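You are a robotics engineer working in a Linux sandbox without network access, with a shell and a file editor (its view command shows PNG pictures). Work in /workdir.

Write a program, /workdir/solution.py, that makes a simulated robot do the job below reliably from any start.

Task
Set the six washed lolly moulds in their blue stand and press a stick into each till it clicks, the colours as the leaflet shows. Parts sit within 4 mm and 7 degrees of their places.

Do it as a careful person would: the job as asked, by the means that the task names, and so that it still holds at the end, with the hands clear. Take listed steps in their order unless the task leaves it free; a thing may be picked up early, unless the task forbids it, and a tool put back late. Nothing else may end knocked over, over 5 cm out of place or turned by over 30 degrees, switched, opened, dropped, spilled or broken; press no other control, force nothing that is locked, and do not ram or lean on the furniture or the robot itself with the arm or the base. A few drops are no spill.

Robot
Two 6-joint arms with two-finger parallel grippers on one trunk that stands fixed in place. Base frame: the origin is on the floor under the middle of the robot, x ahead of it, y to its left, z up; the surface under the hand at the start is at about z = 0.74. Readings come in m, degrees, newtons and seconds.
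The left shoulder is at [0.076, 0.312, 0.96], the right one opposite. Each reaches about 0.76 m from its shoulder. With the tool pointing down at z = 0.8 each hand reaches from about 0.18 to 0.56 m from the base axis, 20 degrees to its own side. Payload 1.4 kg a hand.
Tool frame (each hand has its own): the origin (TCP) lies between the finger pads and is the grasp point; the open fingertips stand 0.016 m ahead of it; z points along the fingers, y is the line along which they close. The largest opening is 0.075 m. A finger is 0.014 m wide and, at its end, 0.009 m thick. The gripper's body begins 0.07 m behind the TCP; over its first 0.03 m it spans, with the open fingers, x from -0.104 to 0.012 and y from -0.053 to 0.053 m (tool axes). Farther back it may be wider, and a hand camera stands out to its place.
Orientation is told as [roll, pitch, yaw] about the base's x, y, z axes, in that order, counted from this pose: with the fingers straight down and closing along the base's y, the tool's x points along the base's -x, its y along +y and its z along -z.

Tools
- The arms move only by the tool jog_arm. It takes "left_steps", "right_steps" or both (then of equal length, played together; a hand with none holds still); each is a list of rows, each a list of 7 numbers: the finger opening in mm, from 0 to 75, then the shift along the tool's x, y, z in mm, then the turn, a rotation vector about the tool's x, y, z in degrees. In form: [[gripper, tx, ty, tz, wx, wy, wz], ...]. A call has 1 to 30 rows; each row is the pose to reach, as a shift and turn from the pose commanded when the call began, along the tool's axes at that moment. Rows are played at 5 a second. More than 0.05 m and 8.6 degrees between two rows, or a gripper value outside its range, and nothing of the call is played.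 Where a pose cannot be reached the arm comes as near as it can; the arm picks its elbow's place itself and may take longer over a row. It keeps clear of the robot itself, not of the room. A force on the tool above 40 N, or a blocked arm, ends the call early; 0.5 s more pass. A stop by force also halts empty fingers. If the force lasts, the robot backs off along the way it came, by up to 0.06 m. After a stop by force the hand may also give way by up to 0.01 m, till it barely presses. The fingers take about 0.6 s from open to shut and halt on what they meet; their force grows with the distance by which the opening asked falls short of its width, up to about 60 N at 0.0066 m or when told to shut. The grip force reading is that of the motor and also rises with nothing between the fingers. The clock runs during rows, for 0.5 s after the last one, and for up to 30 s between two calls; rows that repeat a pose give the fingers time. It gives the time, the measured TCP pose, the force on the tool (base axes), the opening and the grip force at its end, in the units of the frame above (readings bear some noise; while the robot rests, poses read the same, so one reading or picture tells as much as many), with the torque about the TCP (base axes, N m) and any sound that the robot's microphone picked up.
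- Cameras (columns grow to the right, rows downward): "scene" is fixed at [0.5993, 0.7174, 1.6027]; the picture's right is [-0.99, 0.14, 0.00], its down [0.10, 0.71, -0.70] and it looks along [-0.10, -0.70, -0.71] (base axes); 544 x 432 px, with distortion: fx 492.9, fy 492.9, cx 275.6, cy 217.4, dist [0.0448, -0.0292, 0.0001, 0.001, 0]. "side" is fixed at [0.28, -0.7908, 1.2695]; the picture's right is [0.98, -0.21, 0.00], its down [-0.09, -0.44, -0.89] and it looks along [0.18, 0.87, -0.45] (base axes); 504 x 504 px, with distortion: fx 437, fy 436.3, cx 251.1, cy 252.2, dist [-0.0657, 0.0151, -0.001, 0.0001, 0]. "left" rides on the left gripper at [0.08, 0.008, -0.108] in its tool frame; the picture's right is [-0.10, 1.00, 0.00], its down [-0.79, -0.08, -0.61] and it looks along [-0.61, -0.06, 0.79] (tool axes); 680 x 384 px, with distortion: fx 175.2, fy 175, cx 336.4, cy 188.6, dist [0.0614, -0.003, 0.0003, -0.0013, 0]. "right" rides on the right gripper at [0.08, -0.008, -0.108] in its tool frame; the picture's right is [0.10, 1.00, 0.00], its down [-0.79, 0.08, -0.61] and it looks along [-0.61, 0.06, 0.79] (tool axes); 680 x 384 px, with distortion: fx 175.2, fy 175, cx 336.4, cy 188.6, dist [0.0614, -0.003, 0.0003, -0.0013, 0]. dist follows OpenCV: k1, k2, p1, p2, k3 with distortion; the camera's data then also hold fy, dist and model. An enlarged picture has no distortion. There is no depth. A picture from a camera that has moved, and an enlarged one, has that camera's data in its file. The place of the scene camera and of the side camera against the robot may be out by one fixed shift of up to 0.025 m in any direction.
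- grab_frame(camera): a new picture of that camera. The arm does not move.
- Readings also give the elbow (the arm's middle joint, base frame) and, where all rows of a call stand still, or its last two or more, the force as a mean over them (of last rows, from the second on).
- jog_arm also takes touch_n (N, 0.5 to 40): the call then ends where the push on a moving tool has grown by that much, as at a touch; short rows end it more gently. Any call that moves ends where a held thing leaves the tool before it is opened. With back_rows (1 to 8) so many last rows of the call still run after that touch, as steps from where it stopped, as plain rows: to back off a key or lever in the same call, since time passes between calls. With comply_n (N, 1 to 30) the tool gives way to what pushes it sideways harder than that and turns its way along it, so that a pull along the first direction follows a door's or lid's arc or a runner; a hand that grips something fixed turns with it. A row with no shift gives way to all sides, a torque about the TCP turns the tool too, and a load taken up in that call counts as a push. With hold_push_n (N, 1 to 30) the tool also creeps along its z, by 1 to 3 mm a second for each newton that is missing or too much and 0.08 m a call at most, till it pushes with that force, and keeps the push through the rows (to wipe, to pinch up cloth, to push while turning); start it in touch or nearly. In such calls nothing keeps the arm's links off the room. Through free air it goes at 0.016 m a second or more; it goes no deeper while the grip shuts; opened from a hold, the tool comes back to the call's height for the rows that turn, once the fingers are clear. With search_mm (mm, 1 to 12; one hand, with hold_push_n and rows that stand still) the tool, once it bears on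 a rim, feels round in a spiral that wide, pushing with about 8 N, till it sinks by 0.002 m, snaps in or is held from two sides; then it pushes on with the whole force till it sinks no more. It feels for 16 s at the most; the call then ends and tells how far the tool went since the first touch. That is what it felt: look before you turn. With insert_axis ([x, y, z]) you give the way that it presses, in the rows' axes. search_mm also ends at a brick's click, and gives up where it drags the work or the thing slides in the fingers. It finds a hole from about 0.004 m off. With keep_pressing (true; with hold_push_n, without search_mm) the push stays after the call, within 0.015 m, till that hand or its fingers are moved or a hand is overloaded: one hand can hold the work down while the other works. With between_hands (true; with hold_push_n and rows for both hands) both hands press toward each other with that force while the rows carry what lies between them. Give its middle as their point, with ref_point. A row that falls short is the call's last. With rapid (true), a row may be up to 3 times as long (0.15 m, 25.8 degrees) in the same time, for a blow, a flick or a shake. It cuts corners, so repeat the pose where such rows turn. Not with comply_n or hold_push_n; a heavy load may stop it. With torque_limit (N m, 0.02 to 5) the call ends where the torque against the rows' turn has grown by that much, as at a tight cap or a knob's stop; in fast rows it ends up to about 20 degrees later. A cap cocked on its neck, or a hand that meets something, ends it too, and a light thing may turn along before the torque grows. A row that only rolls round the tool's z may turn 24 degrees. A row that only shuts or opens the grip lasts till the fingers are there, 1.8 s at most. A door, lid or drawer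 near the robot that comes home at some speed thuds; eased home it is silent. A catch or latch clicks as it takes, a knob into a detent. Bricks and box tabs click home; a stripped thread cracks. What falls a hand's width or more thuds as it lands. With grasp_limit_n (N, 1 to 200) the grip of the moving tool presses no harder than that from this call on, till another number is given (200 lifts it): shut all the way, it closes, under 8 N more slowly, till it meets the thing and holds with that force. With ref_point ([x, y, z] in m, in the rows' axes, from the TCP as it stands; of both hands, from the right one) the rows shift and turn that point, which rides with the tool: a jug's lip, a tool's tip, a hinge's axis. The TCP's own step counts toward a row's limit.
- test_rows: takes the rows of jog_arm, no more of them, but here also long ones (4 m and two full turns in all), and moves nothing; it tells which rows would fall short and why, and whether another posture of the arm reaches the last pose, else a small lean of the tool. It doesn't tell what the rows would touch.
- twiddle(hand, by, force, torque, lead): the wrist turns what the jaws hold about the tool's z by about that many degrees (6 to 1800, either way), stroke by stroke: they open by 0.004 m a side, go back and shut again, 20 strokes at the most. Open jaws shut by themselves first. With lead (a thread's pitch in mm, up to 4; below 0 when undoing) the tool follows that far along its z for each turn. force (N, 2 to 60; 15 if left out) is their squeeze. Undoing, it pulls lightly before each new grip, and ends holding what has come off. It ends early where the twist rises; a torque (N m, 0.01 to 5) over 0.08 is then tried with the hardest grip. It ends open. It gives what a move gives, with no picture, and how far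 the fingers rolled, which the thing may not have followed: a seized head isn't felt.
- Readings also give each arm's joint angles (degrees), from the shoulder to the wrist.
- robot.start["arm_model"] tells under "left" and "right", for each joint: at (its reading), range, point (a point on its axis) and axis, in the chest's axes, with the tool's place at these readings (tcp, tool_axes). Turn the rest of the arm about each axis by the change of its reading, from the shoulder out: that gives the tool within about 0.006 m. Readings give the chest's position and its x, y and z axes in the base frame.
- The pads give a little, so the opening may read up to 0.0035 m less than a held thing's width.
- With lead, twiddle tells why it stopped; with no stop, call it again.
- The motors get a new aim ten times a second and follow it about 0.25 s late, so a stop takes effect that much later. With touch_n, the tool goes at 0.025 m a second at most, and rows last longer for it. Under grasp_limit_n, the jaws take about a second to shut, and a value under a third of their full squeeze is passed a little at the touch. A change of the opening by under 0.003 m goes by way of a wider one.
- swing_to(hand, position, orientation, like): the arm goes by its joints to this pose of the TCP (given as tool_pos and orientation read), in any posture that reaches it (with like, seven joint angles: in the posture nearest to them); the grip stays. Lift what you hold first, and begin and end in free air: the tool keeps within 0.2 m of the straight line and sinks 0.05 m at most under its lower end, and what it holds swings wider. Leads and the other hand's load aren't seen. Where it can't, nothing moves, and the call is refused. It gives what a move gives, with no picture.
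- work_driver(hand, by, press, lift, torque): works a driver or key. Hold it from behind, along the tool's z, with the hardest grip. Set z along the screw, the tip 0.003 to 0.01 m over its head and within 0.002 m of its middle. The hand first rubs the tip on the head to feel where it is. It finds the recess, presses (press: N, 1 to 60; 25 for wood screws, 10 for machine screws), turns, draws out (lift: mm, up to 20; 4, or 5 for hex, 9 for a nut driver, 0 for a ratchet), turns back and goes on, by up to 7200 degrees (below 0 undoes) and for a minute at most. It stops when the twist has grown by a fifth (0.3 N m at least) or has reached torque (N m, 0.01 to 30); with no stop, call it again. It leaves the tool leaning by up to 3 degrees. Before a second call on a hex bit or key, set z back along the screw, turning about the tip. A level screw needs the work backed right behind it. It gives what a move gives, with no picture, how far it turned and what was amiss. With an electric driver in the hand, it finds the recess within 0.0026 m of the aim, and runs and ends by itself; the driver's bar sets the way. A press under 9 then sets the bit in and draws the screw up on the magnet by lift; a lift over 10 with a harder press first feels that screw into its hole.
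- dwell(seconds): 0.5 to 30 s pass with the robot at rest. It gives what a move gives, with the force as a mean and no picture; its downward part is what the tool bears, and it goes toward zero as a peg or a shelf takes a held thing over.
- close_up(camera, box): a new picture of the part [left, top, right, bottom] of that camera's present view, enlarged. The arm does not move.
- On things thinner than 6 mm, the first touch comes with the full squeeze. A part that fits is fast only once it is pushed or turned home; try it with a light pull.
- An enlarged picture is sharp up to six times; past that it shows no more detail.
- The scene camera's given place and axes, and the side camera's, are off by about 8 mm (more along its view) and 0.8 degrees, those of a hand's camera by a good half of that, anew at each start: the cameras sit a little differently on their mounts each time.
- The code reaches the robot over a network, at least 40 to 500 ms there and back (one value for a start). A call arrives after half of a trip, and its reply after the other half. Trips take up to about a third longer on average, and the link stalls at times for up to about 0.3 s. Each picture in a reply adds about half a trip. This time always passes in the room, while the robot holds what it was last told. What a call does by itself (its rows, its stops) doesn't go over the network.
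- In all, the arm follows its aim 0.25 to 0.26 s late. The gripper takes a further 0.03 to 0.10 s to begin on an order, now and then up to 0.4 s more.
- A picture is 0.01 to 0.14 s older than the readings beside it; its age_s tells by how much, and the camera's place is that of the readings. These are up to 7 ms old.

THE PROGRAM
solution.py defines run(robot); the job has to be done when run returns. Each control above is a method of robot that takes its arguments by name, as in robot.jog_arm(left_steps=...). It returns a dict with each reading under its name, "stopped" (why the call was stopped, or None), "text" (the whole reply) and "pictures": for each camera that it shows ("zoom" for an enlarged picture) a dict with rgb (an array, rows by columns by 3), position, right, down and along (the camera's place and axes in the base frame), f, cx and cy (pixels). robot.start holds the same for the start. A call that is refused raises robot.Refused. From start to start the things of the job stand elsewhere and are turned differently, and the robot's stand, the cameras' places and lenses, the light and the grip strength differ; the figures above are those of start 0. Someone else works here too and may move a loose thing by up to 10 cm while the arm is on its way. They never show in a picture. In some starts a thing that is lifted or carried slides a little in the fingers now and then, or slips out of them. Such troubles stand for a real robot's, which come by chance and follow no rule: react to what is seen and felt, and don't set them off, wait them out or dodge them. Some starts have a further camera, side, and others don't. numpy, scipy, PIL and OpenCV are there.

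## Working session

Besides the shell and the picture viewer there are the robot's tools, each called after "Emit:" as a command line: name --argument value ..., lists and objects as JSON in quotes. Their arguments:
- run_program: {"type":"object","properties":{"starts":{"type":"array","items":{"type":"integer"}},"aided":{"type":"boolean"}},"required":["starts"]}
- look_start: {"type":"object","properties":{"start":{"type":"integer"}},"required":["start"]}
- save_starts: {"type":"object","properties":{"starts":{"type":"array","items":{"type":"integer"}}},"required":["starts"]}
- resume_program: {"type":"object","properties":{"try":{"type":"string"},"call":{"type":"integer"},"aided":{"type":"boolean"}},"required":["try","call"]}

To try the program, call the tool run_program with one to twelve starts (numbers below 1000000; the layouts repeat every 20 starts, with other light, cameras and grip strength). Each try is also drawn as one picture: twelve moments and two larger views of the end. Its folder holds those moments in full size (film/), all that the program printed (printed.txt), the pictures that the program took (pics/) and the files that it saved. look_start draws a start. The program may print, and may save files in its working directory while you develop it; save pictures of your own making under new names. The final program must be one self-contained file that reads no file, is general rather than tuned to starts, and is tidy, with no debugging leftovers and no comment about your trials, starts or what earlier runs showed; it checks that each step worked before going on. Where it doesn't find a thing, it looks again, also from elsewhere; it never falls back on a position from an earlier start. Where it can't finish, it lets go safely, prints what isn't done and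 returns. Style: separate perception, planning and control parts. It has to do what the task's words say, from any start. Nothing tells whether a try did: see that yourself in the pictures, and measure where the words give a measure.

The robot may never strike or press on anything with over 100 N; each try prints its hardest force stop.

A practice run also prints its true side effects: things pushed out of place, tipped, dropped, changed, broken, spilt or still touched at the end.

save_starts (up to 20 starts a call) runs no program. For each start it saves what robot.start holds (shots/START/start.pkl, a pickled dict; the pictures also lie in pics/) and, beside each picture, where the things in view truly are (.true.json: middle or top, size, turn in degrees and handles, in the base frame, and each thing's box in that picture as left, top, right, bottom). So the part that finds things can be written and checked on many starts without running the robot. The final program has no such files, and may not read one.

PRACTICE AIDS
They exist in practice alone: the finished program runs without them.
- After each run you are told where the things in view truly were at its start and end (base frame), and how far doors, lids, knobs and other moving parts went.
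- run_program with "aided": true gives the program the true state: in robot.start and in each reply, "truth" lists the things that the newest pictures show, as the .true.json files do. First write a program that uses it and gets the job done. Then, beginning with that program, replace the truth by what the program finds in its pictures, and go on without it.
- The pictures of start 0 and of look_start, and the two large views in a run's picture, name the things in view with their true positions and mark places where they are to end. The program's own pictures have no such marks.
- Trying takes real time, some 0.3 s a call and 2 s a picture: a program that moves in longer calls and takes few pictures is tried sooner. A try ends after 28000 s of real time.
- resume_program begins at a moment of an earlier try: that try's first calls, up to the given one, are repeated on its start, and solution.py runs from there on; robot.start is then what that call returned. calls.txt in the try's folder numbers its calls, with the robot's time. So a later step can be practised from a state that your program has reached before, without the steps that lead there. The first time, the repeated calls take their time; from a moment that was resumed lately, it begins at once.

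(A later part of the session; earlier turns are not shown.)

View /workdir/view/a.png

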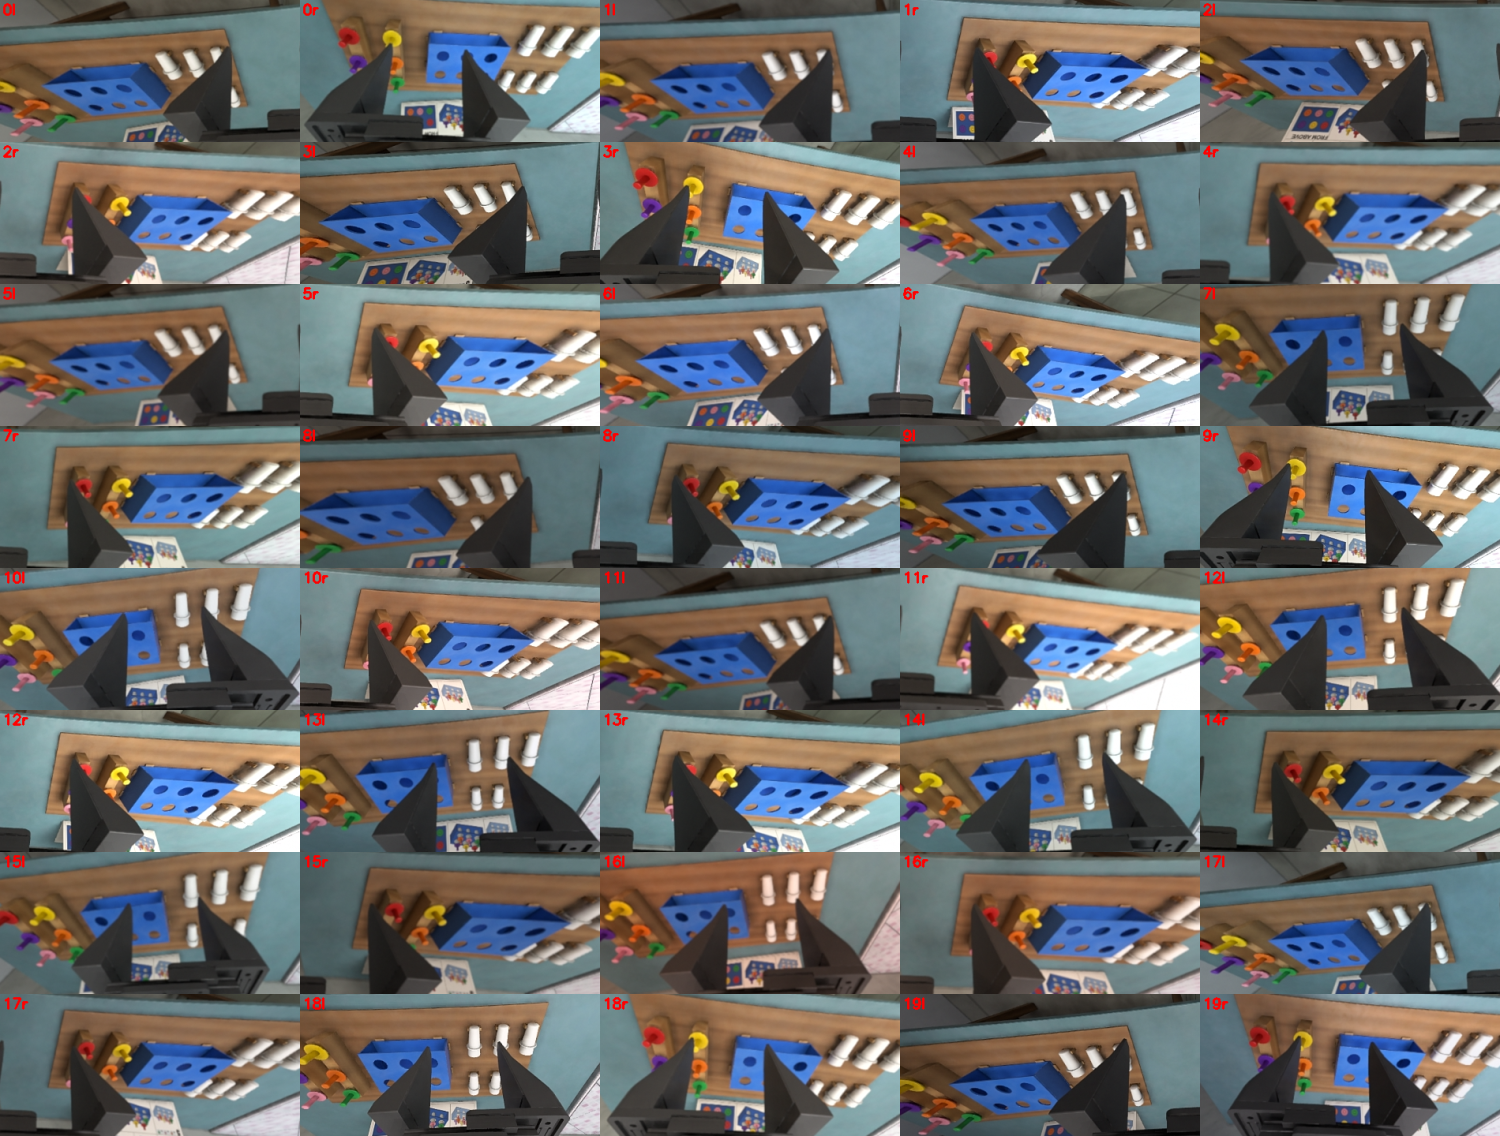

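```bash
cd /workdir && ls -R | head -100 && wc -l src/*.py dev/*.py && cat src/1_geometry.py
```

```text
.:
dev
pics
runs
shots
solution.py
src
start0
view

./dev:
base.py
e1.py
e2.py
fit0.py
g1.py
g2.py
g3.py
g4.py
g5.py
g6.py
g7.py
kin.py
lib.py
mos.py
sum.py
t1.py

./pics:

./runs:
002_start4
003_start4
004_start1
004_start11
004_start4
004_start7

./runs/002_start4:
calls.txt
film
film.png
pics
printed.txt
solution.py
z_scene_leaf.png
z_scene_leaf2.png
z_scene_mould.png
z_scene_mould2.png
z_scene_stand.png
z_scene_stick.png
z_scene_sticks.png
z_side_leaf.png
z_side_leaf2.png
z_side_mould.png
z_side_mould2.png
z_side_stand.png
z_side_stick.png
z_side_sticks.png

./runs/002_start4/film:
00_0s.png
01_0s.png
02_0s.png
03_5s.png
04_5s.png
05_5s.png
06_5s.png
07_5s.png
08_5s.png
09_8s.png
10_8s.png
11_8s.png

./runs/002_start4/pics:
000_left.json
000_left.png
000_right.json
000_right.png
000_scene.json
000_scene.png
000_side.json
000_side.png
001_zoom.json
001_zoom.png
002_zoom.json
002_zoom.png
003_zoom.json
003_zoom.png
004_zoom.json
004_zoom.png
005_zoom.json
005_zoom.png
006_zoom.json
006_zoom.png
007_zoom.json
007_zoom.png
008_zoom.json
008_zoom.png
009_zoom.json
  427 src/1_geometry.py
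  334 src/2_perception.py
   32 dev/base.py
   30 dev/e1.py
   14 dev/e2.py
  112 dev/fit0.py
   15 dev/g1.py
   36 dev/g2.py
   35 dev/g3.py
   13 dev/g4.py
   24 dev/g5.py
   22 dev/g6.py
   49 dev/g7.py
   53 dev/kin.py
   11 dev/lib.py
   16 dev/mos.py
   18 dev/sum.py
   28 dev/t1.py
 1269 total
"""Set six lolly moulds in their stand and press a stick into each, coloured as the leaflet shows.

Both arms are calibrated against the stand through their hand cameras. Every part is located
by fitting its outline in a hand picture just before it is gripped and before it is put in.
A mould that lies on its side is picked by one hand and passed to the other, which holds it upright.

Lengths are in metres. A pose is a 4x4 matrix in the base frame. A part's own z axis points up
when the part is in its place, and its origin is the face on which it then rests.
"""
from dataclasses import dataclass
from functools import lru_cache
from itertools import combinations, product

import cv2
import numpy as np
from scipy.spatial import ConvexHull
from scipy.spatial.transform import Rotation

# ======================================================================================
# Geometry
# ======================================================================================

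MM = 1e-3
DEG = np.pi / 180
UP = np.array([0.0, 0.0, 1.0])
TOOL_DOWN = np.diag([-1.0, 1.0, -1.0])


def unit(v):
    v = np.asarray(v, float)
    return v / np.maximum(np.linalg.norm(v, axis=-1, keepdims=True), 1e-12)


def turn(rotvec):
    return Rotation.from_rotvec(rotvec).as_matrix()


def pose(rot=np.eye(3), pos=(0.0, 0.0, 0.0)):
    out = np.eye(4)
    out[:3, :3], out[:3, 3] = rot, pos
    return out


def inverse(T):
    return np.linalg.inv(T)


def place(T, points):
    """The points, given in the frame of T (one pose or a stack), in the frame around it."""
    moved = np.asarray(points, float) @ np.swapaxes(T[..., :3, :3], -1, -2)
    return moved + (T[..., None, :3, 3] if T.ndim > 2 else T[:3, 3])


def shifted(T, offset):
    out = T.copy()
    out[..., :3, 3] += offset
    return out


def twisted(T, step):
    """T shifted by step[:3] and turned about its own origin by step[3:], in base axes."""
    return pose(turn(step[3:]) @ T[:3, :3], T[:3, 3] + step[:3])


def gap(A, B):
    """The shift and turn that twisted() needs to take A to B; works on stacks as well."""
    rot = B[..., :3, :3] @ np.swapaxes(A[..., :3, :3], -1, -2)
    return np.concatenate([B[..., :3, 3] - A[..., :3, 3], Rotation.from_matrix(rot).as_rotvec()], -1)


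def angle(a, b):
    return np.arccos(np.clip(unit(a) @ unit(b), -1, 1))


def swung(azimuth, tilt):
    """A rotation that leans the down direction by tilt (degrees) toward the azimuth."""
    return turn(azimuth * DEG * UP) @ turn([0, -tilt * DEG, 0])


def aim(azimuth, tilt):
    """The tool's axes when it leans by tilt from straight down toward the azimuth."""
    return swung(azimuth, tilt) @ TOOL_DOWN


def aligned(T, axis):
    """T turned the shortest way so that its z lies along the axis."""
    return twisted(T, np.r_[0, 0, 0, unit(np.cross(T[:3, 2], axis)) * angle(T[:3, 2], axis)])


def grid(*axes):
    return np.array(list(product(*axes)), float)


def steps(limit, step):
    return np.arange(-round(limit / step), round(limit / step) + 1) * step


def segment(a, b, spacing):
    """Evenly spread points between a and b, without the ends."""
    count = max(1, round(np.linalg.norm(b - a) / spacing))
    return a + ((np.arange(count) + 0.5) / count)[:, None] * (b - a)


def circle(radius, height, spacing):
    """Points of a circle round the z axis, and their radial directions."""
    around = np.linspace(0, 2 * np.pi, max(12, round(2 * np.pi * radius / spacing)), endpoint=False)
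    radial = np.c_[np.cos(around), np.sin(around), 0 * around]
    return radius * radial + height * UP, radial


def edge_normals(eye, points, tangents, outward):
    """Normals of the planes through the eye and the edges, on their outward side."""
    normals = unit(np.cross(tangents, points - eye))
    return normals * np.sign(np.sum(normals * outward, -1, keepdims=True))


class Lathe:
    """A solid of revolution about z, from a profile of (height, radius) in millimetres."""

    def __init__(self, profile):
        self.profile = np.array(profile, float) * MM
        self.low, self.high = self.profile[0, 0], self.profile[-1, 0]
        self.cones = [(a, b) for a, b in zip(self.profile, self.profile[1:]) if b[0] > a[0]]
        self.border = np.vstack([(self.low, 0), self.profile, (self.high, 0)])
        self.size = np.linalg.norm(self.profile, axis=1).max()
        levels = np.arange(self.low, self.high, 8 * MM)
        rings = list(self.profile) + [(s, self.radius(s)) for s in levels]
        self.skin = np.vstack([circle(r, s, 9 * MM)[0] for s, r in rings])

    def radius(self, height):
        return np.interp(height, *self.profile.T)

    def distance(self, points):
        flat = np.stack([points[..., 2], np.hypot(points[..., 0], points[..., 1])], -1)
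        nearest = np.inf
        for a, b in zip(self.border, self.border[1:]):
            along = np.clip((flat - a) @ (b - a) / ((b - a) @ (b - a)), 0, 1)
            nearest = np.minimum(nearest, np.linalg.norm(flat - a - along[..., None] * (b - a), axis=-1))
        inside = (flat[..., 0] > self.low) & (flat[..., 0] < self.high) & (flat[..., 1] < self.radius(flat[..., 0]))
        return np.where(inside, -nearest, nearest)

    def blocks(self, eye, points, far=1.0, margin=0.0):
        """Whether each ray from the eye meets the solid within far times the way to its point."""
        ray = points - eye
        rise = np.where(np.abs(ray[:, 2]) < 1e-9, 1e-9, ray[:, 2])
        hit = np.zeros(len(points), bool)
        for (s0, r0), (s1, r1) in self.cones:
            slope = (r1 - r0) / (s1 - s0)
            ends = (s0 - margin - eye[2]) / rise, (s1 + margin - eye[2]) / rise
            first, last = np.maximum(np.minimum(*ends), 0), np.minimum(np.maximum(*ends), far)
            radius, growth = r0 + margin + slope * (eye[2] - s0), slope * ray[:, 2]
            a = ray[:, 0] ** 2 + ray[:, 1] ** 2 - growth ** 2
            b = ray[:, :2] @ eye[:2] - radius * growth
            c = eye[:2] @ eye[:2] - radius ** 2
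            t = np.array([first, last, np.clip(-b / np.maximum(a, 1e-12), first, last)])
            hit |= (last > first) & ((a * t * t + 2 * b * t + c).min(0) < 0)
        return hit

    def outline(self, eye, spacing):
        """Points of the silhouette as seen from the eye, with their edge normals."""
        points, tangents, outward = [], [], []
        bearing, away = np.arctan2(eye[1], eye[0]), max(np.hypot(eye[0], eye[1]), 1e-6)
        for ((s0, r0), (s1, r1)), side in product(self.cones, (1, -1)):
            slope = (r1 - r0) / (s1 - s0)
            around = bearing + side * np.arccos(np.clip((r0 + slope * (eye[2] - s0)) / away, -1, 1))
            radial = np.array([np.cos(around), np.sin(around), 0])
            line = segment(r0 * radial + s0 * UP, r1 * radial + s1 * UP, spacing)
            points.append(line)
            tangents.append(np.tile(slope * radial + UP, (len(line), 1)))
            outward.append(np.tile(radial, (len(line), 1)))
        for before, corner, after in zip(self.border, self.border[1:], self.border[2:]):
            bulge = unit(corner - before) + unit(corner - after)
            ring, radial = circle(corner[1], corner[0], spacing)
            points.append(ring)
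            tangents.append(np.cross(UP, radial))
            outward.append(bulge[0] * UP + bulge[1] * radial)
        points, tangents, outward = map(np.vstack, (points, tangents, outward))
        free = ~self.blocks(eye, points, 10.0, -0.02 * MM)
        return points[free], edge_normals(eye, points[free], tangents[free], outward[free])


class Hull:
    """The convex solid round some corner points."""

    def __init__(self, corners, spacing=15 * MM):
        hull = ConvexHull(corners)
        self.corners = hull.points[hull.vertices]
        self.planes = np.unique(hull.equations.round(6), axis=0)
        self.size = np.linalg.norm(self.corners, axis=1).max()
        skin = [self.corners]
        for triangle in hull.points[hull.simplices]:
            n = int(np.linalg.norm(triangle - np.roll(triangle, 1, 0), axis=1).max() / spacing * 1.5) + 1
            skin.append(np.array([(i, j, n - i - j) for i in range(n + 1) for j in range(n + 1 - i)]) @ triangle / n)
        skin = np.vstack(skin)
        spread = np.unique(np.round(skin / spacing), axis=0, return_index=True)[1]
        self.skin = np.vstack([self.corners, skin[spread]])

    def distance(self, points):
        return (points @ self.planes[:, :3].T + self.planes[:, 3]).max(-1)

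    def blocks(self, eye, points, far=1.0, margin=0.0):
        """Whether each ray from the eye meets the solid within far times the way to its point."""
        rate = (points - eye) @ self.planes[:, :3].T
        rate = np.where(np.abs(rate) < 1e-9, 1e-9, rate)
        t = (margin - self.planes[:, 3] - self.planes[:, :3] @ eye) / rate
        return np.where(rate < 0, t, 0).max(1, initial=0) < np.where(rate > 0, t, far).min(1, initial=far)


class StandShape(Hull):
    """The stand: a box whose top has two rows of three holes. Its origin is the middle of the top."""

    HALF = (74 * MM, 108 * MM)
    HEIGHT = 66 * MM
    HOLE_RADIUS = 17.6 * MM
    HOLES = grid((36 * MM, -36 * MM), (68 * MM, 0, -68 * MM), (0,))

    def __init__(self):
        (a, b), h = self.HALF, self.HEIGHT
        super().__init__(grid((-a, a), (-b, b), (-h, 0)))
        self.top = np.array([(a, b, 0), (-a, b, 0), (-a, -b, 0), (a, -b, 0)])

    def outline(self, eye, spacing):
        """The rims of the top and of the holes, and the rest of the silhouette."""
        points, tangents, outward = [], [], []
        drop = self.HEIGHT * UP
        for a, b in zip(self.top, np.roll(self.top, 1, 0)):
            out = unit(a + b)
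            for start, end, side, is_rim in ((a, b, out, True), (a, a - drop, np.sign(a), False),
                                             (a - drop, b - drop, out - UP, False)):
                line = segment(start, end, 1.5 * spacing)
                if not is_rim:
                    line = line[~self.blocks(eye, line, 10.0, -0.1 * MM)]
                points.append(line)
                tangents.append(np.tile(end - start, (len(line), 1)))
                outward.append(np.tile(side, (len(line), 1)))
        ring, radial = circle(self.HOLE_RADIUS, 0, spacing)
        for hole in self.HOLES:
            points.append(hole + ring)
            tangents.append(np.cross(UP, radial))
            outward.append(-radial)
        points, tangents, outward = map(np.vstack, (points, tangents, outward))
        return points, edge_normals(eye, points, tangents, outward)


class FingerOutline:
    """The edges of both fingers that the hand's own camera sees against the room, in the tool frame."""

    EDGE = MM * np.array([(-49.6, 2.2, -32.9), (-7, -0.3, 12.8), (6.3, 0, 15.9), (6.9, 2.6, 15.6),
                          (6.8, 7.6, -11.5), (6.6, 24.4, -51.6)])
    OUTWARD = np.array([(0, -1, 0), (0, -1, 0), (1, 0, 1), (0, 1, 0), (0, 1, 0)], float)
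    DENSITY = (0.4, 1, 4, 1, 0.5)

    def __init__(self, width):
        self.width = width

    def outline(self, eye, spacing):
        points, tangents, outward = [], [], []
        for side in (1, -1):
            mirror = np.array([1, side, 1])
            edge = (self.EDGE + (0, self.width / 2, 0)) * mirror
            for a, b, out, density in zip(edge, edge[1:], self.OUTWARD * mirror, self.DENSITY):
                line = segment(a, b, spacing / density)
                points.append(line)
                tangents.append(np.tile(b - a, (len(line), 1)))
                outward.append(np.tile(out, (len(line), 1)))
        points, tangents, outward = map(np.vstack, (points, tangents, outward))
        return points, edge_normals(eye, points, tangents, outward)


FINGER = MM * np.array([(7, 0, 16), (-7, 0, 14), (7, 4, 16), (-7, 4, 14), (7, 9, 0), (7, 26, -52), (7, 26, -70),
                        (7, 0, -70), (-84, 0, -70), (-84, 14, -70)])
PALM = [Hull(MM * grid((-104, 12), (-53, 53), (-70, -100))),
        Hull(np.vstack([circle(38 * MM, z * MM, 30 * MM)[0] - (44 * MM, 0, 0) for z in (-100, -150)]), 25 * MM),
        Hull(np.vstack([circle(70 * MM, z * MM, 50 * MM)[0] - (44 * MM, 0, 0) for z in (-150, -270)]), 35 * MM),
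        Hull(MM * np.vstack([grid((68, 98), (-22, 22), (-96, -126)), grid((-10,), (-8, 8), (-120, -140))]))]


@lru_cache(None)
def hand_solids(opening_mm):
    """Fingers, palm, wrist and camera in the tool frame."""
    finger = FINGER + (0, opening_mm * MM / 2, 0)
    return [Hull(finger, 7 * MM), Hull(finger * (1, -1, 1), 7 * MM)] + PALM


@lru_cache(None)
def hand_skin(opening_mm):
    return np.vstack([solid.skin for solid in hand_solids(opening_mm)])


@dataclass(frozen=True, eq=False)
class Kind:
    """A sort of part: its shape, the heights at which it is gripped, and how it may lie on a table."""
    name: str
    shape: Lathe
    head: float
    shank: float
    rest_tilts: tuple


MOULD = Kind("mould", Lathe([(-56, 11), (-54, 13.15), (0, 16.3), (0, 21.5), (3, 21.5), (3, 16.5), (29, 18)]),
             head=21 * MM, shank=-24 * MM, rest_tilts=(86,))
STICK = Kind("stick", Lathe([(-56.7, 3), (-8, 4), (-8, 13), (0, 15), (0, 22.2), (2.5, 22.2), (2.5, 6.9), (32.7, 6.9),
                             (34.8, 7.8), (38, 7.8), (39.3, 6.9)]),
             head=21 * MM, shank=-30 * MM, rest_tilts=(71, 112))
STAND = StandShape()
RIM_HEIGHT = MOULD.shape.high
SURFACE_HEIGHT = 0.745


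@dataclass(eq=False)
class Body:
    shape: object
    pose: np.ndarray


@dataclass(eq=False)
class Part:
    kind: Kind
    colour: str
    pose: np.ndarray
    hole: int = None
    racked: bool = False

    @property
    def shape(self):
        return self.kind.shape

    @property
    def name(self):
        return f"{self.colour} {self.kind.name}"


class Chain:
    """One arm's kinematics: as its motors read it and, once calibrated, as it truly stands.

    The calibration holds six joint offsets, six joint sags, the shift and tilt of the arm's foot,
    and a turn of the tool.
    """

    PRIOR = np.r_[np.zeros(6), 0, 0.012, 0.022, 0.105, 0.03, 0, np.zeros(9)]
    SPREAD = np.r_[DEG * np.array([2, 0.6, 0.6, 2.5, 2.5, 2.5]), 1e-4, 0.01, 0.02, 0.03, 0.015, 1e-4,
                   [12 * MM] * 3, [0.5 * DEG] * 6]
    LIMIT_MARGIN = DEG * np.array([(3, 3), (3, 3), (24, 3), (3, 3), (6, 6), (4, 4)])

    def __init__(self, start, side):
        model = start["arm_model"][side]
        chest = pose(np.array(start["chest axes"]).T, start["chest position"])
        self.used = [i for i, axis in enumerate(model["axis"]) if np.linalg.norm(axis) > 0.5]
        self.home = DEG * np.array(model["at"])[self.used]
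        self.limits = DEG * np.array(model["range"])[self.used]
        self.points = place(chest, np.array(model["point"])[self.used])
        self.axes = unit(np.array(model["axis"])[self.used] @ chest[:3, :3].T)
        self.tool = chest @ pose(Rotation.from_matrix(np.array(model["tool_axes"]).T).as_matrix(), model["tcp"])
        self.calibration = self.PRIOR.copy()
        self.sightings = []

    def read(self, q):
        """The tool's poses by the motors, with a point and the axis of each joint, for a stack of angles."""
        T = np.tile(np.eye(4), (len(q), 1, 1))
        points, axes = np.empty((2, len(q), 6, 3))
        for j, (point, axis) in enumerate(zip(self.points, self.axes)):
            points[:, j], axes[:, j] = T[:, :3, :3] @ point + T[:, :3, 3], T[:, :3, :3] @ axis
            link = np.tile(np.eye(4), (len(q), 1, 1))
            link[:, :3, :3] = turn((q[:, j, None] - self.home[j]) * axis)
            link[:, :3, 3] = point - link[:, :3, :3] @ point
            T = T @ link
        return T @ self.tool, points, axes

    def true(self, q, calibration=None):
        """As read(), but where the tool truly is."""
        c = self.calibration if calibration is None else calibration
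        tool, points, axes = self.read(q)
        weight = place(tool, [(-44 * MM, 0, -130 * MM)])
        levers = np.sum(np.cross(weight - points, -UP) * axes, -1)
        tool, points, axes = self.read(q + c[:6] + c[6:12] * levers)
        tilt = turn(c[15:18])
        foot = pose(tilt, self.points[0] - tilt @ self.points[0] + c[12:15])
        return foot @ tool @ pose(turn(c[18:21])), points, axes

    def joints_at(self, reading, q):
        """The joint angles near q that give exactly this read pose."""
        return self._descend(self.read, reading[None], q[None], self.limits + (-0.1, 0.1), 4)[0][0]

    def solve(self, goals, spare=1.0):
        """Joint angles for a stack of true poses, and which of these are in reach."""
        wrist = place(goals, [(-44 * MM, 0, -200 * MM)])[:, 0] - self.points[0]
        at_home = place(self.tool, (-44 * MM, 0, -200 * MM)) - self.points[0]
        swing = np.arctan2(wrist[:, 1], wrist[:, 0]) - np.arctan2(at_home[1], at_home[0])
        q = np.tile(DEG * np.array([0, 25, 95, 25, 90, 0]), (len(goals), 1))
        q[:, 0] = self.home[0] + swing * np.sign(self.axes[0, 2])
        return self._descend(self.true, goals, q, self.limits + spare * self.LIMIT_MARGIN * (1, -1), 30)

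    @staticmethod
    def _descend(forward, goals, q, limits, rounds):
        q, weights = q.copy(), np.array([1, 1, 1, 0.2, 0.2, 0.2])
        left = np.arange(len(q))
        for _ in range(rounds):
            tool, points, axes = forward(q[left])
            error = gap(tool, goals[left]) * weights
            J = np.concatenate([np.cross(axes, tool[:, None, :3, 3] - points), axes], -1) * weights
            step = np.linalg.solve(J @ np.swapaxes(J, 1, 2) + 2e-5 * np.eye(6), J @ error[..., None])[..., 0]
            step /= np.maximum(1, np.abs(step).max(1, keepdims=True) / 0.4)
            q[left] = np.clip(q[left] + step, *limits.T)
            left = left[np.linalg.norm(error, axis=1) > 0.1 * MM]
            if not len(left):
                break
        return q, ~np.isin(np.arange(len(q)), left)

    def learn(self, q, tool, covariance):
        """Refit the calibration, given that the tool was seen at this true pose with these angles."""
        play = np.diag(np.r_[[0.5 * MM] * 3, [0.13 * DEG] * 3] ** 2)
        self.sightings.append((q, tool, np.linalg.inv(np.linalg.cholesky(covariance + play))))
        qs, tools, whiten = map(np.array, zip(*self.sightings))

        def misfit(c):
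            return (whiten @ gap(tools, self.true(qs, c)[0])[..., None])[..., 0]

        for _ in range(4):
            c = self.calibration
            r = misfit(c)
            trust = np.repeat(1 / np.sqrt(1 + np.sum(r ** 2, 1) / 30), 6)
            J = np.array([(misfit(c + 1e-2 * d) - r).ravel() / 1e-2 for d in np.diag(self.SPREAD)]).T
            A = np.vstack([J * trust[:, None], np.eye(len(c))])
            b = np.r_[r.ravel() * trust, (c - self.PRIOR) / self.SPREAD]
            self.calibration = c - self.SPREAD * np.linalg.lstsq(A, b, rcond=None)[0]
```

```bash
cd /workdir && cat src/2_perception.py
```

```text
# ======================================================================================
# Perception
# ======================================================================================

# Hue and its tolerance in degrees, then the ramps over saturation and brightness.
COLOURS = {
    "red": (359, 12, (0.55, 0.68), (0.15, 0.25)),
    "orange": (22, 13, (0.66, 0.76), (0.40, 0.55)),
    "yellow": (50, 12, (0.55, 0.68), (0.30, 0.45)),
    "green": (137, 32, (0.35, 0.50), (0.12, 0.20)),
    "purple": (275, 28, (0.35, 0.50), (0.12, 0.20)),
    "pink": (344, 20, (0.18, 0.26), (0.40, 0.55)),
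    "blue": (220, 20, (0.35, 0.50), (0.08, 0.15)),
}
STICK_COLOURS = ("red", "orange", "yellow", "green", "purple", "pink")


def ramp(x, low, high):
    return np.clip((x - low) / (high - low), 0, 1)


def sample(image, uv):
    flat = uv.reshape(-1, uv.shape[-2], 2).astype(np.float32)
    values = cv2.remap(image, flat[..., 0], flat[..., 1], cv2.INTER_LINEAR, borderMode=cv2.BORDER_REPLICATE)
    return values.reshape(uv.shape[:-1] + image.shape[2:])


def white_balance(rgb):
    """Channel gains that make the brightest nearly grey things in a picture neutral."""
    pixels = rgb.reshape(-1, 3).astype(np.float32)
    low, high = pixels.min(1), pixels.max(1)
    grey = pixels[(low > 0.72 * high) & (high < 248) & (low > 100)]
    if len(grey) < 100:
        return np.ones(3, np.float32)
    white = np.median(grey[grey.min(1) >= np.percentile(grey.min(1), 80)], 0)
    return (white.mean() / white).astype(np.float32)


class View:
    """An undistorted picture with the pose of its camera; what the own hand covers counts as unseen."""

    def __init__(self, picture, camera, gains, own_hand=()):
        self.camera, self.focal = camera, picture["f"]
        self.centre = np.array([picture["cx"], picture["cy"]])
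        self.image = cv2.GaussianBlur(picture["rgb"].astype(np.float32), (0, 0), 0.8)
        balanced = np.where(self.image.min(2, keepdims=True) > 245, self.image, self.image * gains)
        self.hue, self.saturation, self.value = cv2.split(cv2.cvtColor(balanced / 255, cv2.COLOR_RGB2HSV))
        self.maps = {}
        self.open = np.zeros(self.image.shape[:2], np.float32)
        self.open[4:-4, 4:-4] = 1
        for corners in own_hand:
            shadow = cv2.convexHull(self.project(corners).round().astype(np.int32))
            cv2.fillConvexPoly(self.open, shadow, 0)
            cv2.polylines(self.open, [shadow], True, 0, 5)

    @property
    def eye(self):
        return self.camera[:3, 3]

    def local(self, points):
        return (points - self.eye) @ self.camera[:3, :3]

    def project(self, points):
        local = self.local(points)
        return self.centre + self.focal * local[..., :2] / np.maximum(local[..., 2:], 1e-3)

    def ray(self, pixel):
        return self.camera[:3, :3] @ np.r_[(pixel - self.centre) / self.focal, 1]

    def at_height(self, pixel, height):
        """Where a pixel's ray meets a level plane; None where it does not."""
        ray = self.ray(pixel)
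        return self.eye + ray * (height - self.eye[2]) / ray[2] if ray[2] < -0.1 and height < self.eye[2] else None

    def pixels_per_metre(self, point):
        return self.focal / max(self.local(point)[2], 0.03)

    def likeness(self, colour):
        """For each pixel, from 0 to 1, how much it looks like the colour."""
        if colour not in self.maps:
            if colour == "white":
                like = ramp(self.saturation, 0.26, 0.16) * ramp(self.value, 0.25, 0.55)
            elif colour == "black":
                like = ramp(self.value, 0.42, 0.30)
            else:
                hue, tolerance, saturation, value = COLOURS[colour]
                off = np.abs((self.hue - hue + 180) % 360 - 180)
                like = ramp(off, tolerance, 0.7 * tolerance) * ramp(self.saturation, *saturation)
                like *= ramp(self.value, *value)
                if colour == "pink":
                    like *= ramp(self.saturation, 0.66, 0.56)
            self.maps[colour] = like.astype(np.float32)
        return self.maps[colour]

    def contrast(self, colour):
        """As likeness(), but a white thing also stands out against a duller white."""
        return self.likeness(colour) * np.minimum(self.value, 1) if colour == "white" else self.likeness(colour)


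@dataclass
class Fit:
    """A pose found in a picture. Support is the share of the visible outline that was found there."""
    pose: np.ndarray
    covariance: np.ndarray
    support: float
    seen: float

    def good(self, support=0.6, seen=0.3):
        return self.support >= support and self.seen >= seen


def spread(shift, tilt, height=None, spin=None):
    """Standard deviations of a pose: shifts in millimetres, turns in degrees."""
    return np.r_[MM * np.array([shift, shift, height or shift]), DEG * np.array([tilt, tilt, spin or tilt])]


def trace(view, shape, T, screens):
    """The visible outline of a shape: points, edge normals, and the share of the whole that it is."""
    spacing = np.clip(5 / view.pixels_per_metre(T[:3, 3]), 1.5 * MM, 4 * MM)
    points, normals = shape.outline(place(inverse(T), view.eye), spacing)
    points, normals = place(T, points), normals @ T[:3, :3].T
    visible = (view.local(points)[:, 2] > 0.02) & (sample(view.open, view.project(points)) > 0.5)
    for body in screens:
        to_body = inverse(body.pose)
        visible &= ~body.shape.blocks(place(to_body, view.eye), place(to_body, points), 0.98, 0.5 * MM)
    return points[visible], normals[visible], visible.mean()


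def find_edges(view, colour, pixels, directions, reach):
    """For each outline pixel, the offset along its direction to the best edge, and whether there is one."""
    offsets = np.arange(-reach - 2.5, reach + 2.51, 0.5)
    lines = pixels[:, None] + offsets[:, None] * directions[:, None]
    shades, like = sample(view.image, lines), sample(view.contrast(colour), lines)
    slope = np.linalg.norm(shades[:, 2:] - shades[:, :-2], axis=2)
    before, here, after = slope[:, 3:-5], slope[:, 4:-4], slope[:, 5:-3]
    inner, outer, offsets = like[:, 1:-9], like[:, 9:-1], offsets[5:-5]
    gate = inner * (0.25 + np.clip(inner - outer, -0.2, 1))
    if colour == "blue":
        value = sample(view.value, lines)
        gate *= (value[:, 1:-9] / np.maximum(value[:, :-9].max(1, keepdims=True), 0.05)) ** 2
    is_edge = (here >= before) & (here >= after) & (here > 2.5) & (inner > 0.12)
    score = is_edge * np.sqrt(here) * gate * np.exp(-(offsets / (1.2 * reach)) ** 2)
    best = np.arange(len(pixels)), score.argmax(1)
    bend = np.minimum(before[best] - 2 * here[best] + after[best], -1e-6)
    return offsets[best[1]] + 0.25 * (before[best] - after[best]) / bend, score[best] > 0


def refine(view, shape, colour, guess, sigma, screens=(), reach=3 * MM, expected=None):
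    """Move a shape from the guess until its outline lies on the picture's edges."""
    T, expected = guess, guess if expected is None else expected
    prior = np.diag(sigma ** -2.0)
    widest = max(3.0, reach * view.pixels_per_metre(guess[:3, 3]))
    for search in np.round(np.r_[widest, np.geomspace(widest, 2, 6), 2] * 2) / 2:
        points, normals, seen = trace(view, shape, T, screens)
        if len(points) < 12:
            return Fit(T, np.diag(sigma ** 2), 0.0, seen)
        across = (normals @ view.camera[:3, :3])[:, :2]
        length = np.linalg.norm(across, axis=1, keepdims=True)
        offsets, found = find_edges(view, colour, view.project(points), across / length, search)
        pull = normals * view.focal / (view.local(points)[:, 2:] * length)
        J = np.hstack([pull, np.cross(points - T[:3, 3], pull)])
        step, scale = np.zeros(6), max(0.6, search / 4)
        for _ in range(4):
            weight = found / (scale ** 2 + (offsets - J @ step) ** 2) / 2
            information = J.T @ (J * weight[:, None]) + prior
            step = np.linalg.solve(information, J.T @ (weight * offsets) + prior @ gap(T, expected))
        T = twisted(T, step)
    support = np.mean(found & (np.abs(offsets - J @ step) < 1.0))
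    return Fit(T, np.linalg.inv(information), support, seen)


def slide(view, shape, colour, guess, shifts, step, screens=()):
    """The shift of the guess that puts the most colour just inside its outline and the least outside."""
    points, normals, seen = trace(view, shape, guess, screens)
    if len(points) < 12:
        return 0.0, guess
    every = max(1, len(points) // 120)
    points, across = points[::every], unit((normals[::every] @ view.camera[:3, :3])[:, :2])
    depth = max(1.5, 0.7 * step * view.pixels_per_metre(guess[:3, 3]))
    pixels = view.project(points + shifts[:, None])
    like = view.contrast(colour)
    score = sum(sample(like, pixels - k * depth * across) - sample(like, pixels + k * depth * across) for k in (0.5, 1))
    score = np.mean(score * sample(view.open, pixels), 1) / 2 * min(1, seen / 0.4)
    return score.max(), shifted(guess, shifts[score.argmax()])


def locate(view, shape, colour, guess, sigma, screens=(), within=9 * MM):
    """Find a shape that is within some distance of the guess."""
    step = max(within / 5, 1.5 * MM)
    shifts = grid(steps(within, step), steps(within, step), steps(within, 3 * step)) @ view.camera[:3, :3].T
    starts = [guess, slide(view, shape, colour, guess, shifts, step, screens)[1]]
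    fits = [refine(view, shape, colour, start, sigma, screens, expected=guess) for start in starts]
    return max(fits, key=lambda fit: fit.support * min(fit.seen, 0.5))


def blobs(mask, smallest):
    """The outer contours of a mask's patches, the largest first."""
    contours = cv2.findContours(mask.astype(np.uint8), cv2.RETR_EXTERNAL, cv2.CHAIN_APPROX_NONE)[0]
    return sorted((c for c in contours if cv2.contourArea(c) >= smallest), key=cv2.contourArea, reverse=True)


def middle(contour):
    m = cv2.moments(contour)
    return np.array([m["m10"], m["m01"]]) / m["m00"]


def find_stand(view, screens=()):
    """The stand, anywhere in the picture, with its x axis pointing away from the robot; else None."""
    top, fits = SURFACE_HEIGHT + 5 * MM + STAND.HEIGHT, []
    shifts = grid(steps(48 * MM, 6 * MM), steps(48 * MM, 6 * MM), steps(24 * MM, 12 * MM))
    for contour in blobs(view.likeness("blue") > 0.5, 600)[:2]:
        spot = view.at_height(middle(cv2.convexHull(contour)), top - STAND.HEIGHT / 2)
        if spot is None:
            continue
        guesses = [pose(swung(heading, 0), np.r_[spot[:2], top]) for heading in range(-90, 90, 6)]
        ranked = sorted((slide(view, STAND, "blue", g, shifts, 8 * MM, screens) for g in guesses), key=lambda s: -s[0])
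        for _, guess in ranked[:3]:
            rough = refine(view, STAND, "blue", guess, spread(20, 4), screens, 12 * MM)
            fits.append(refine(view, STAND, "blue", rough.pose, spread(20, 4), screens, 4 * MM))
    fits = [fit for fit in fits if fit.good(0.55, 0.5)]
    if not fits:
        return None
    best = max(fits, key=lambda fit: fit.support)
    if best.pose[0, 0] < 0:
        best.pose = best.pose @ pose(swung(180, 0))
    return best


def read_plan(view):
    """The colours in the leaflet's view from above, back row first and each row from the left; else None."""
    blue, discs = view.likeness("blue"), []
    for colour in STICK_COLOURS:
        found = []
        for contour in blobs(view.likeness(colour) > 0.4, 40)[:8]:
            hull = cv2.convexHull(contour)
            if len(hull) < 5:
                continue
            centre, axes, _ = cv2.fitEllipse(hull)
            halo = centre + 1.35 * (hull[:, 0] - centre)
            oval = cv2.contourArea(contour) / max(np.pi * axes[0] * axes[1] / 4, 1)
            if 0.75 < oval < 1.1 and np.mean(sample(blue, halo) > 0.4) > 0.8:
                found.append(np.array(centre))
        discs.append(found)
    cells = grid((0, 1), (0, 1, 2))
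    for centres in map(np.array, product(*discs)):
        ray = view.ray(centres.mean(0))
        upward = unit(view.project(view.eye + ray + 0.01 * UP) - centres.mean(0))
        for row in combinations(range(6), 3):
            other = [i for i in range(6) if i not in row]
            rise = centres[list(row)].mean(0) - centres[other].mean(0)
            if unit(rise) @ upward < 0.3:
                continue
            rightward = centres @ (-rise[1], rise[0])
            order = sorted(row, key=rightward.__getitem__) + sorted(other, key=rightward.__getitem__)
            warp = cv2.findHomography(centres[order], cells)[0]
            if warp is not None and np.abs(cv2.perspectiveTransform(centres[None, order], warp)[0] - cells).max() < 0.06:
                return tuple(STICK_COLOURS[i] for i in order)
    return None


def rest_height(kind, tilt):
    """How high a part's origin is over the surface on which it rests with its axis tilted so."""
    heights, radii = kind.shape.profile.T
    return np.max(radii * np.sin(tilt * DEG) - heights * np.cos(tilt * DEG))


def rack_screen(T):
    """What hides the foot of a stick that stands in a rack or a mould."""
    return Body(STICK_SOCKET, T)


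STICK_SOCKET = Lathe([(-60, 19), (-1, 19)])


def filled(view, shape, colour, T, screens):
    """The share of a part's inside that has its colour, leaving out what is hidden."""
    heights = np.linspace(shape.low + 4 * MM, shape.high - 4 * MM, 16)
    core = place(T, heights[:, None] * UP)
    across = unit(np.cross(T[:3, 2], core - view.eye)) * shape.radius(heights)[:, None]
    points = np.vstack([core + k * across for k in (-0.5, 0, 0.5)])
    visible = sample(view.open, view.project(points)) > 0.5
    for body in screens:
        to_body = inverse(body.pose)
        visible &= ~body.shape.blocks(place(to_body, view.eye), place(to_body, points), 0.98, 0.5 * MM)
    return np.mean(sample(view.likeness(colour), view.project(points))[visible] > 0.3) if visible.any() else 0.0


def find_parts(view, kind, colour, floors, screens, in_area, count):
    """Up to count parts of a colour that lie or stand on one of the floors, within an area."""
    shape, found, screens = kind.shape, [], list(screens)
    mask = ((view.likeness(colour) > 0.5) & (view.open > 0)).astype(np.uint8)
    mask = cv2.morphologyEx(mask, cv2.MORPH_CLOSE, np.ones((3, 3), np.uint8))
    depth = cv2.distanceTransform(mask, cv2.DIST_L2, 3)
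    attitudes = [(h, t) for t in kind.rest_tilts for h in range(0, 360, 15)] + [(0, 0), (0, 180)]
    shifts = grid(steps(32 * MM, 4 * MM), steps(32 * MM, 4 * MM), (0,))
    for _ in range(200):
        _, thickness, _, seed = cv2.minMaxLoc(depth)
        if thickness < 2 or len(found) >= count:
            break
        cv2.circle(depth, seed, int(2 * thickness) + 2, 0, -1)
        guesses = []
        for floor in floors:
            spot = view.at_height(np.array(seed), floor + 30 * MM)
            if spot is None or not in_area(spot) or not 3 * MM < thickness / view.pixels_per_metre(spot) < 35 * MM:
                continue
            for heading, tilt in attitudes:
                spot = view.at_height(np.array(seed), floor + rest_height(kind, tilt))
                if spot is not None:
                    guesses.append(pose(swung(heading, tilt), spot))
        trials = []
        for guess in guesses:
            racked = kind is STICK and guess[2, 2] > 0.99
            trials.append((*slide(view, shape, colour, guess, shifts, 4 * MM, screens + racked * [rack_screen(guess)]),
                           racked))
        fits = []
        for score, guess, racked in sorted(trials, key=lambda t: -t[0])[:4]:
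            if score < 0.2:
                continue
            hiding = screens + racked * [rack_screen(guess)]
            fit = refine(view, shape, colour, guess, spread(10, 2 if racked else 8, 6), hiding, 5 * MM)
            hiding = screens + racked * [rack_screen(fit.pose)]
            fit = refine(view, shape, colour, fit.pose, spread(10, 2 if racked else 8, 6), hiding, expected=guess)
            if fit.good(0.62, 0.35) and filled(view, shape, colour, fit.pose, hiding) > 0.8:
                fits.append((fit.support + score, fit, racked))
        if fits:
            _, fit, racked = max(fits, key=lambda f: f[0])
            part = Part(kind, colour, fit.pose, racked=racked)
            cv2.fillConvexPoly(depth, cv2.convexHull(view.project(place(fit.pose, shape.skin)).astype(np.int32)), 0)
            if all(np.linalg.norm(other.pose[:3, 3] - fit.pose[:3, 3]) > 25 * MM for other in found):
                found.append(part)
                screens.append(part)
    return found
```

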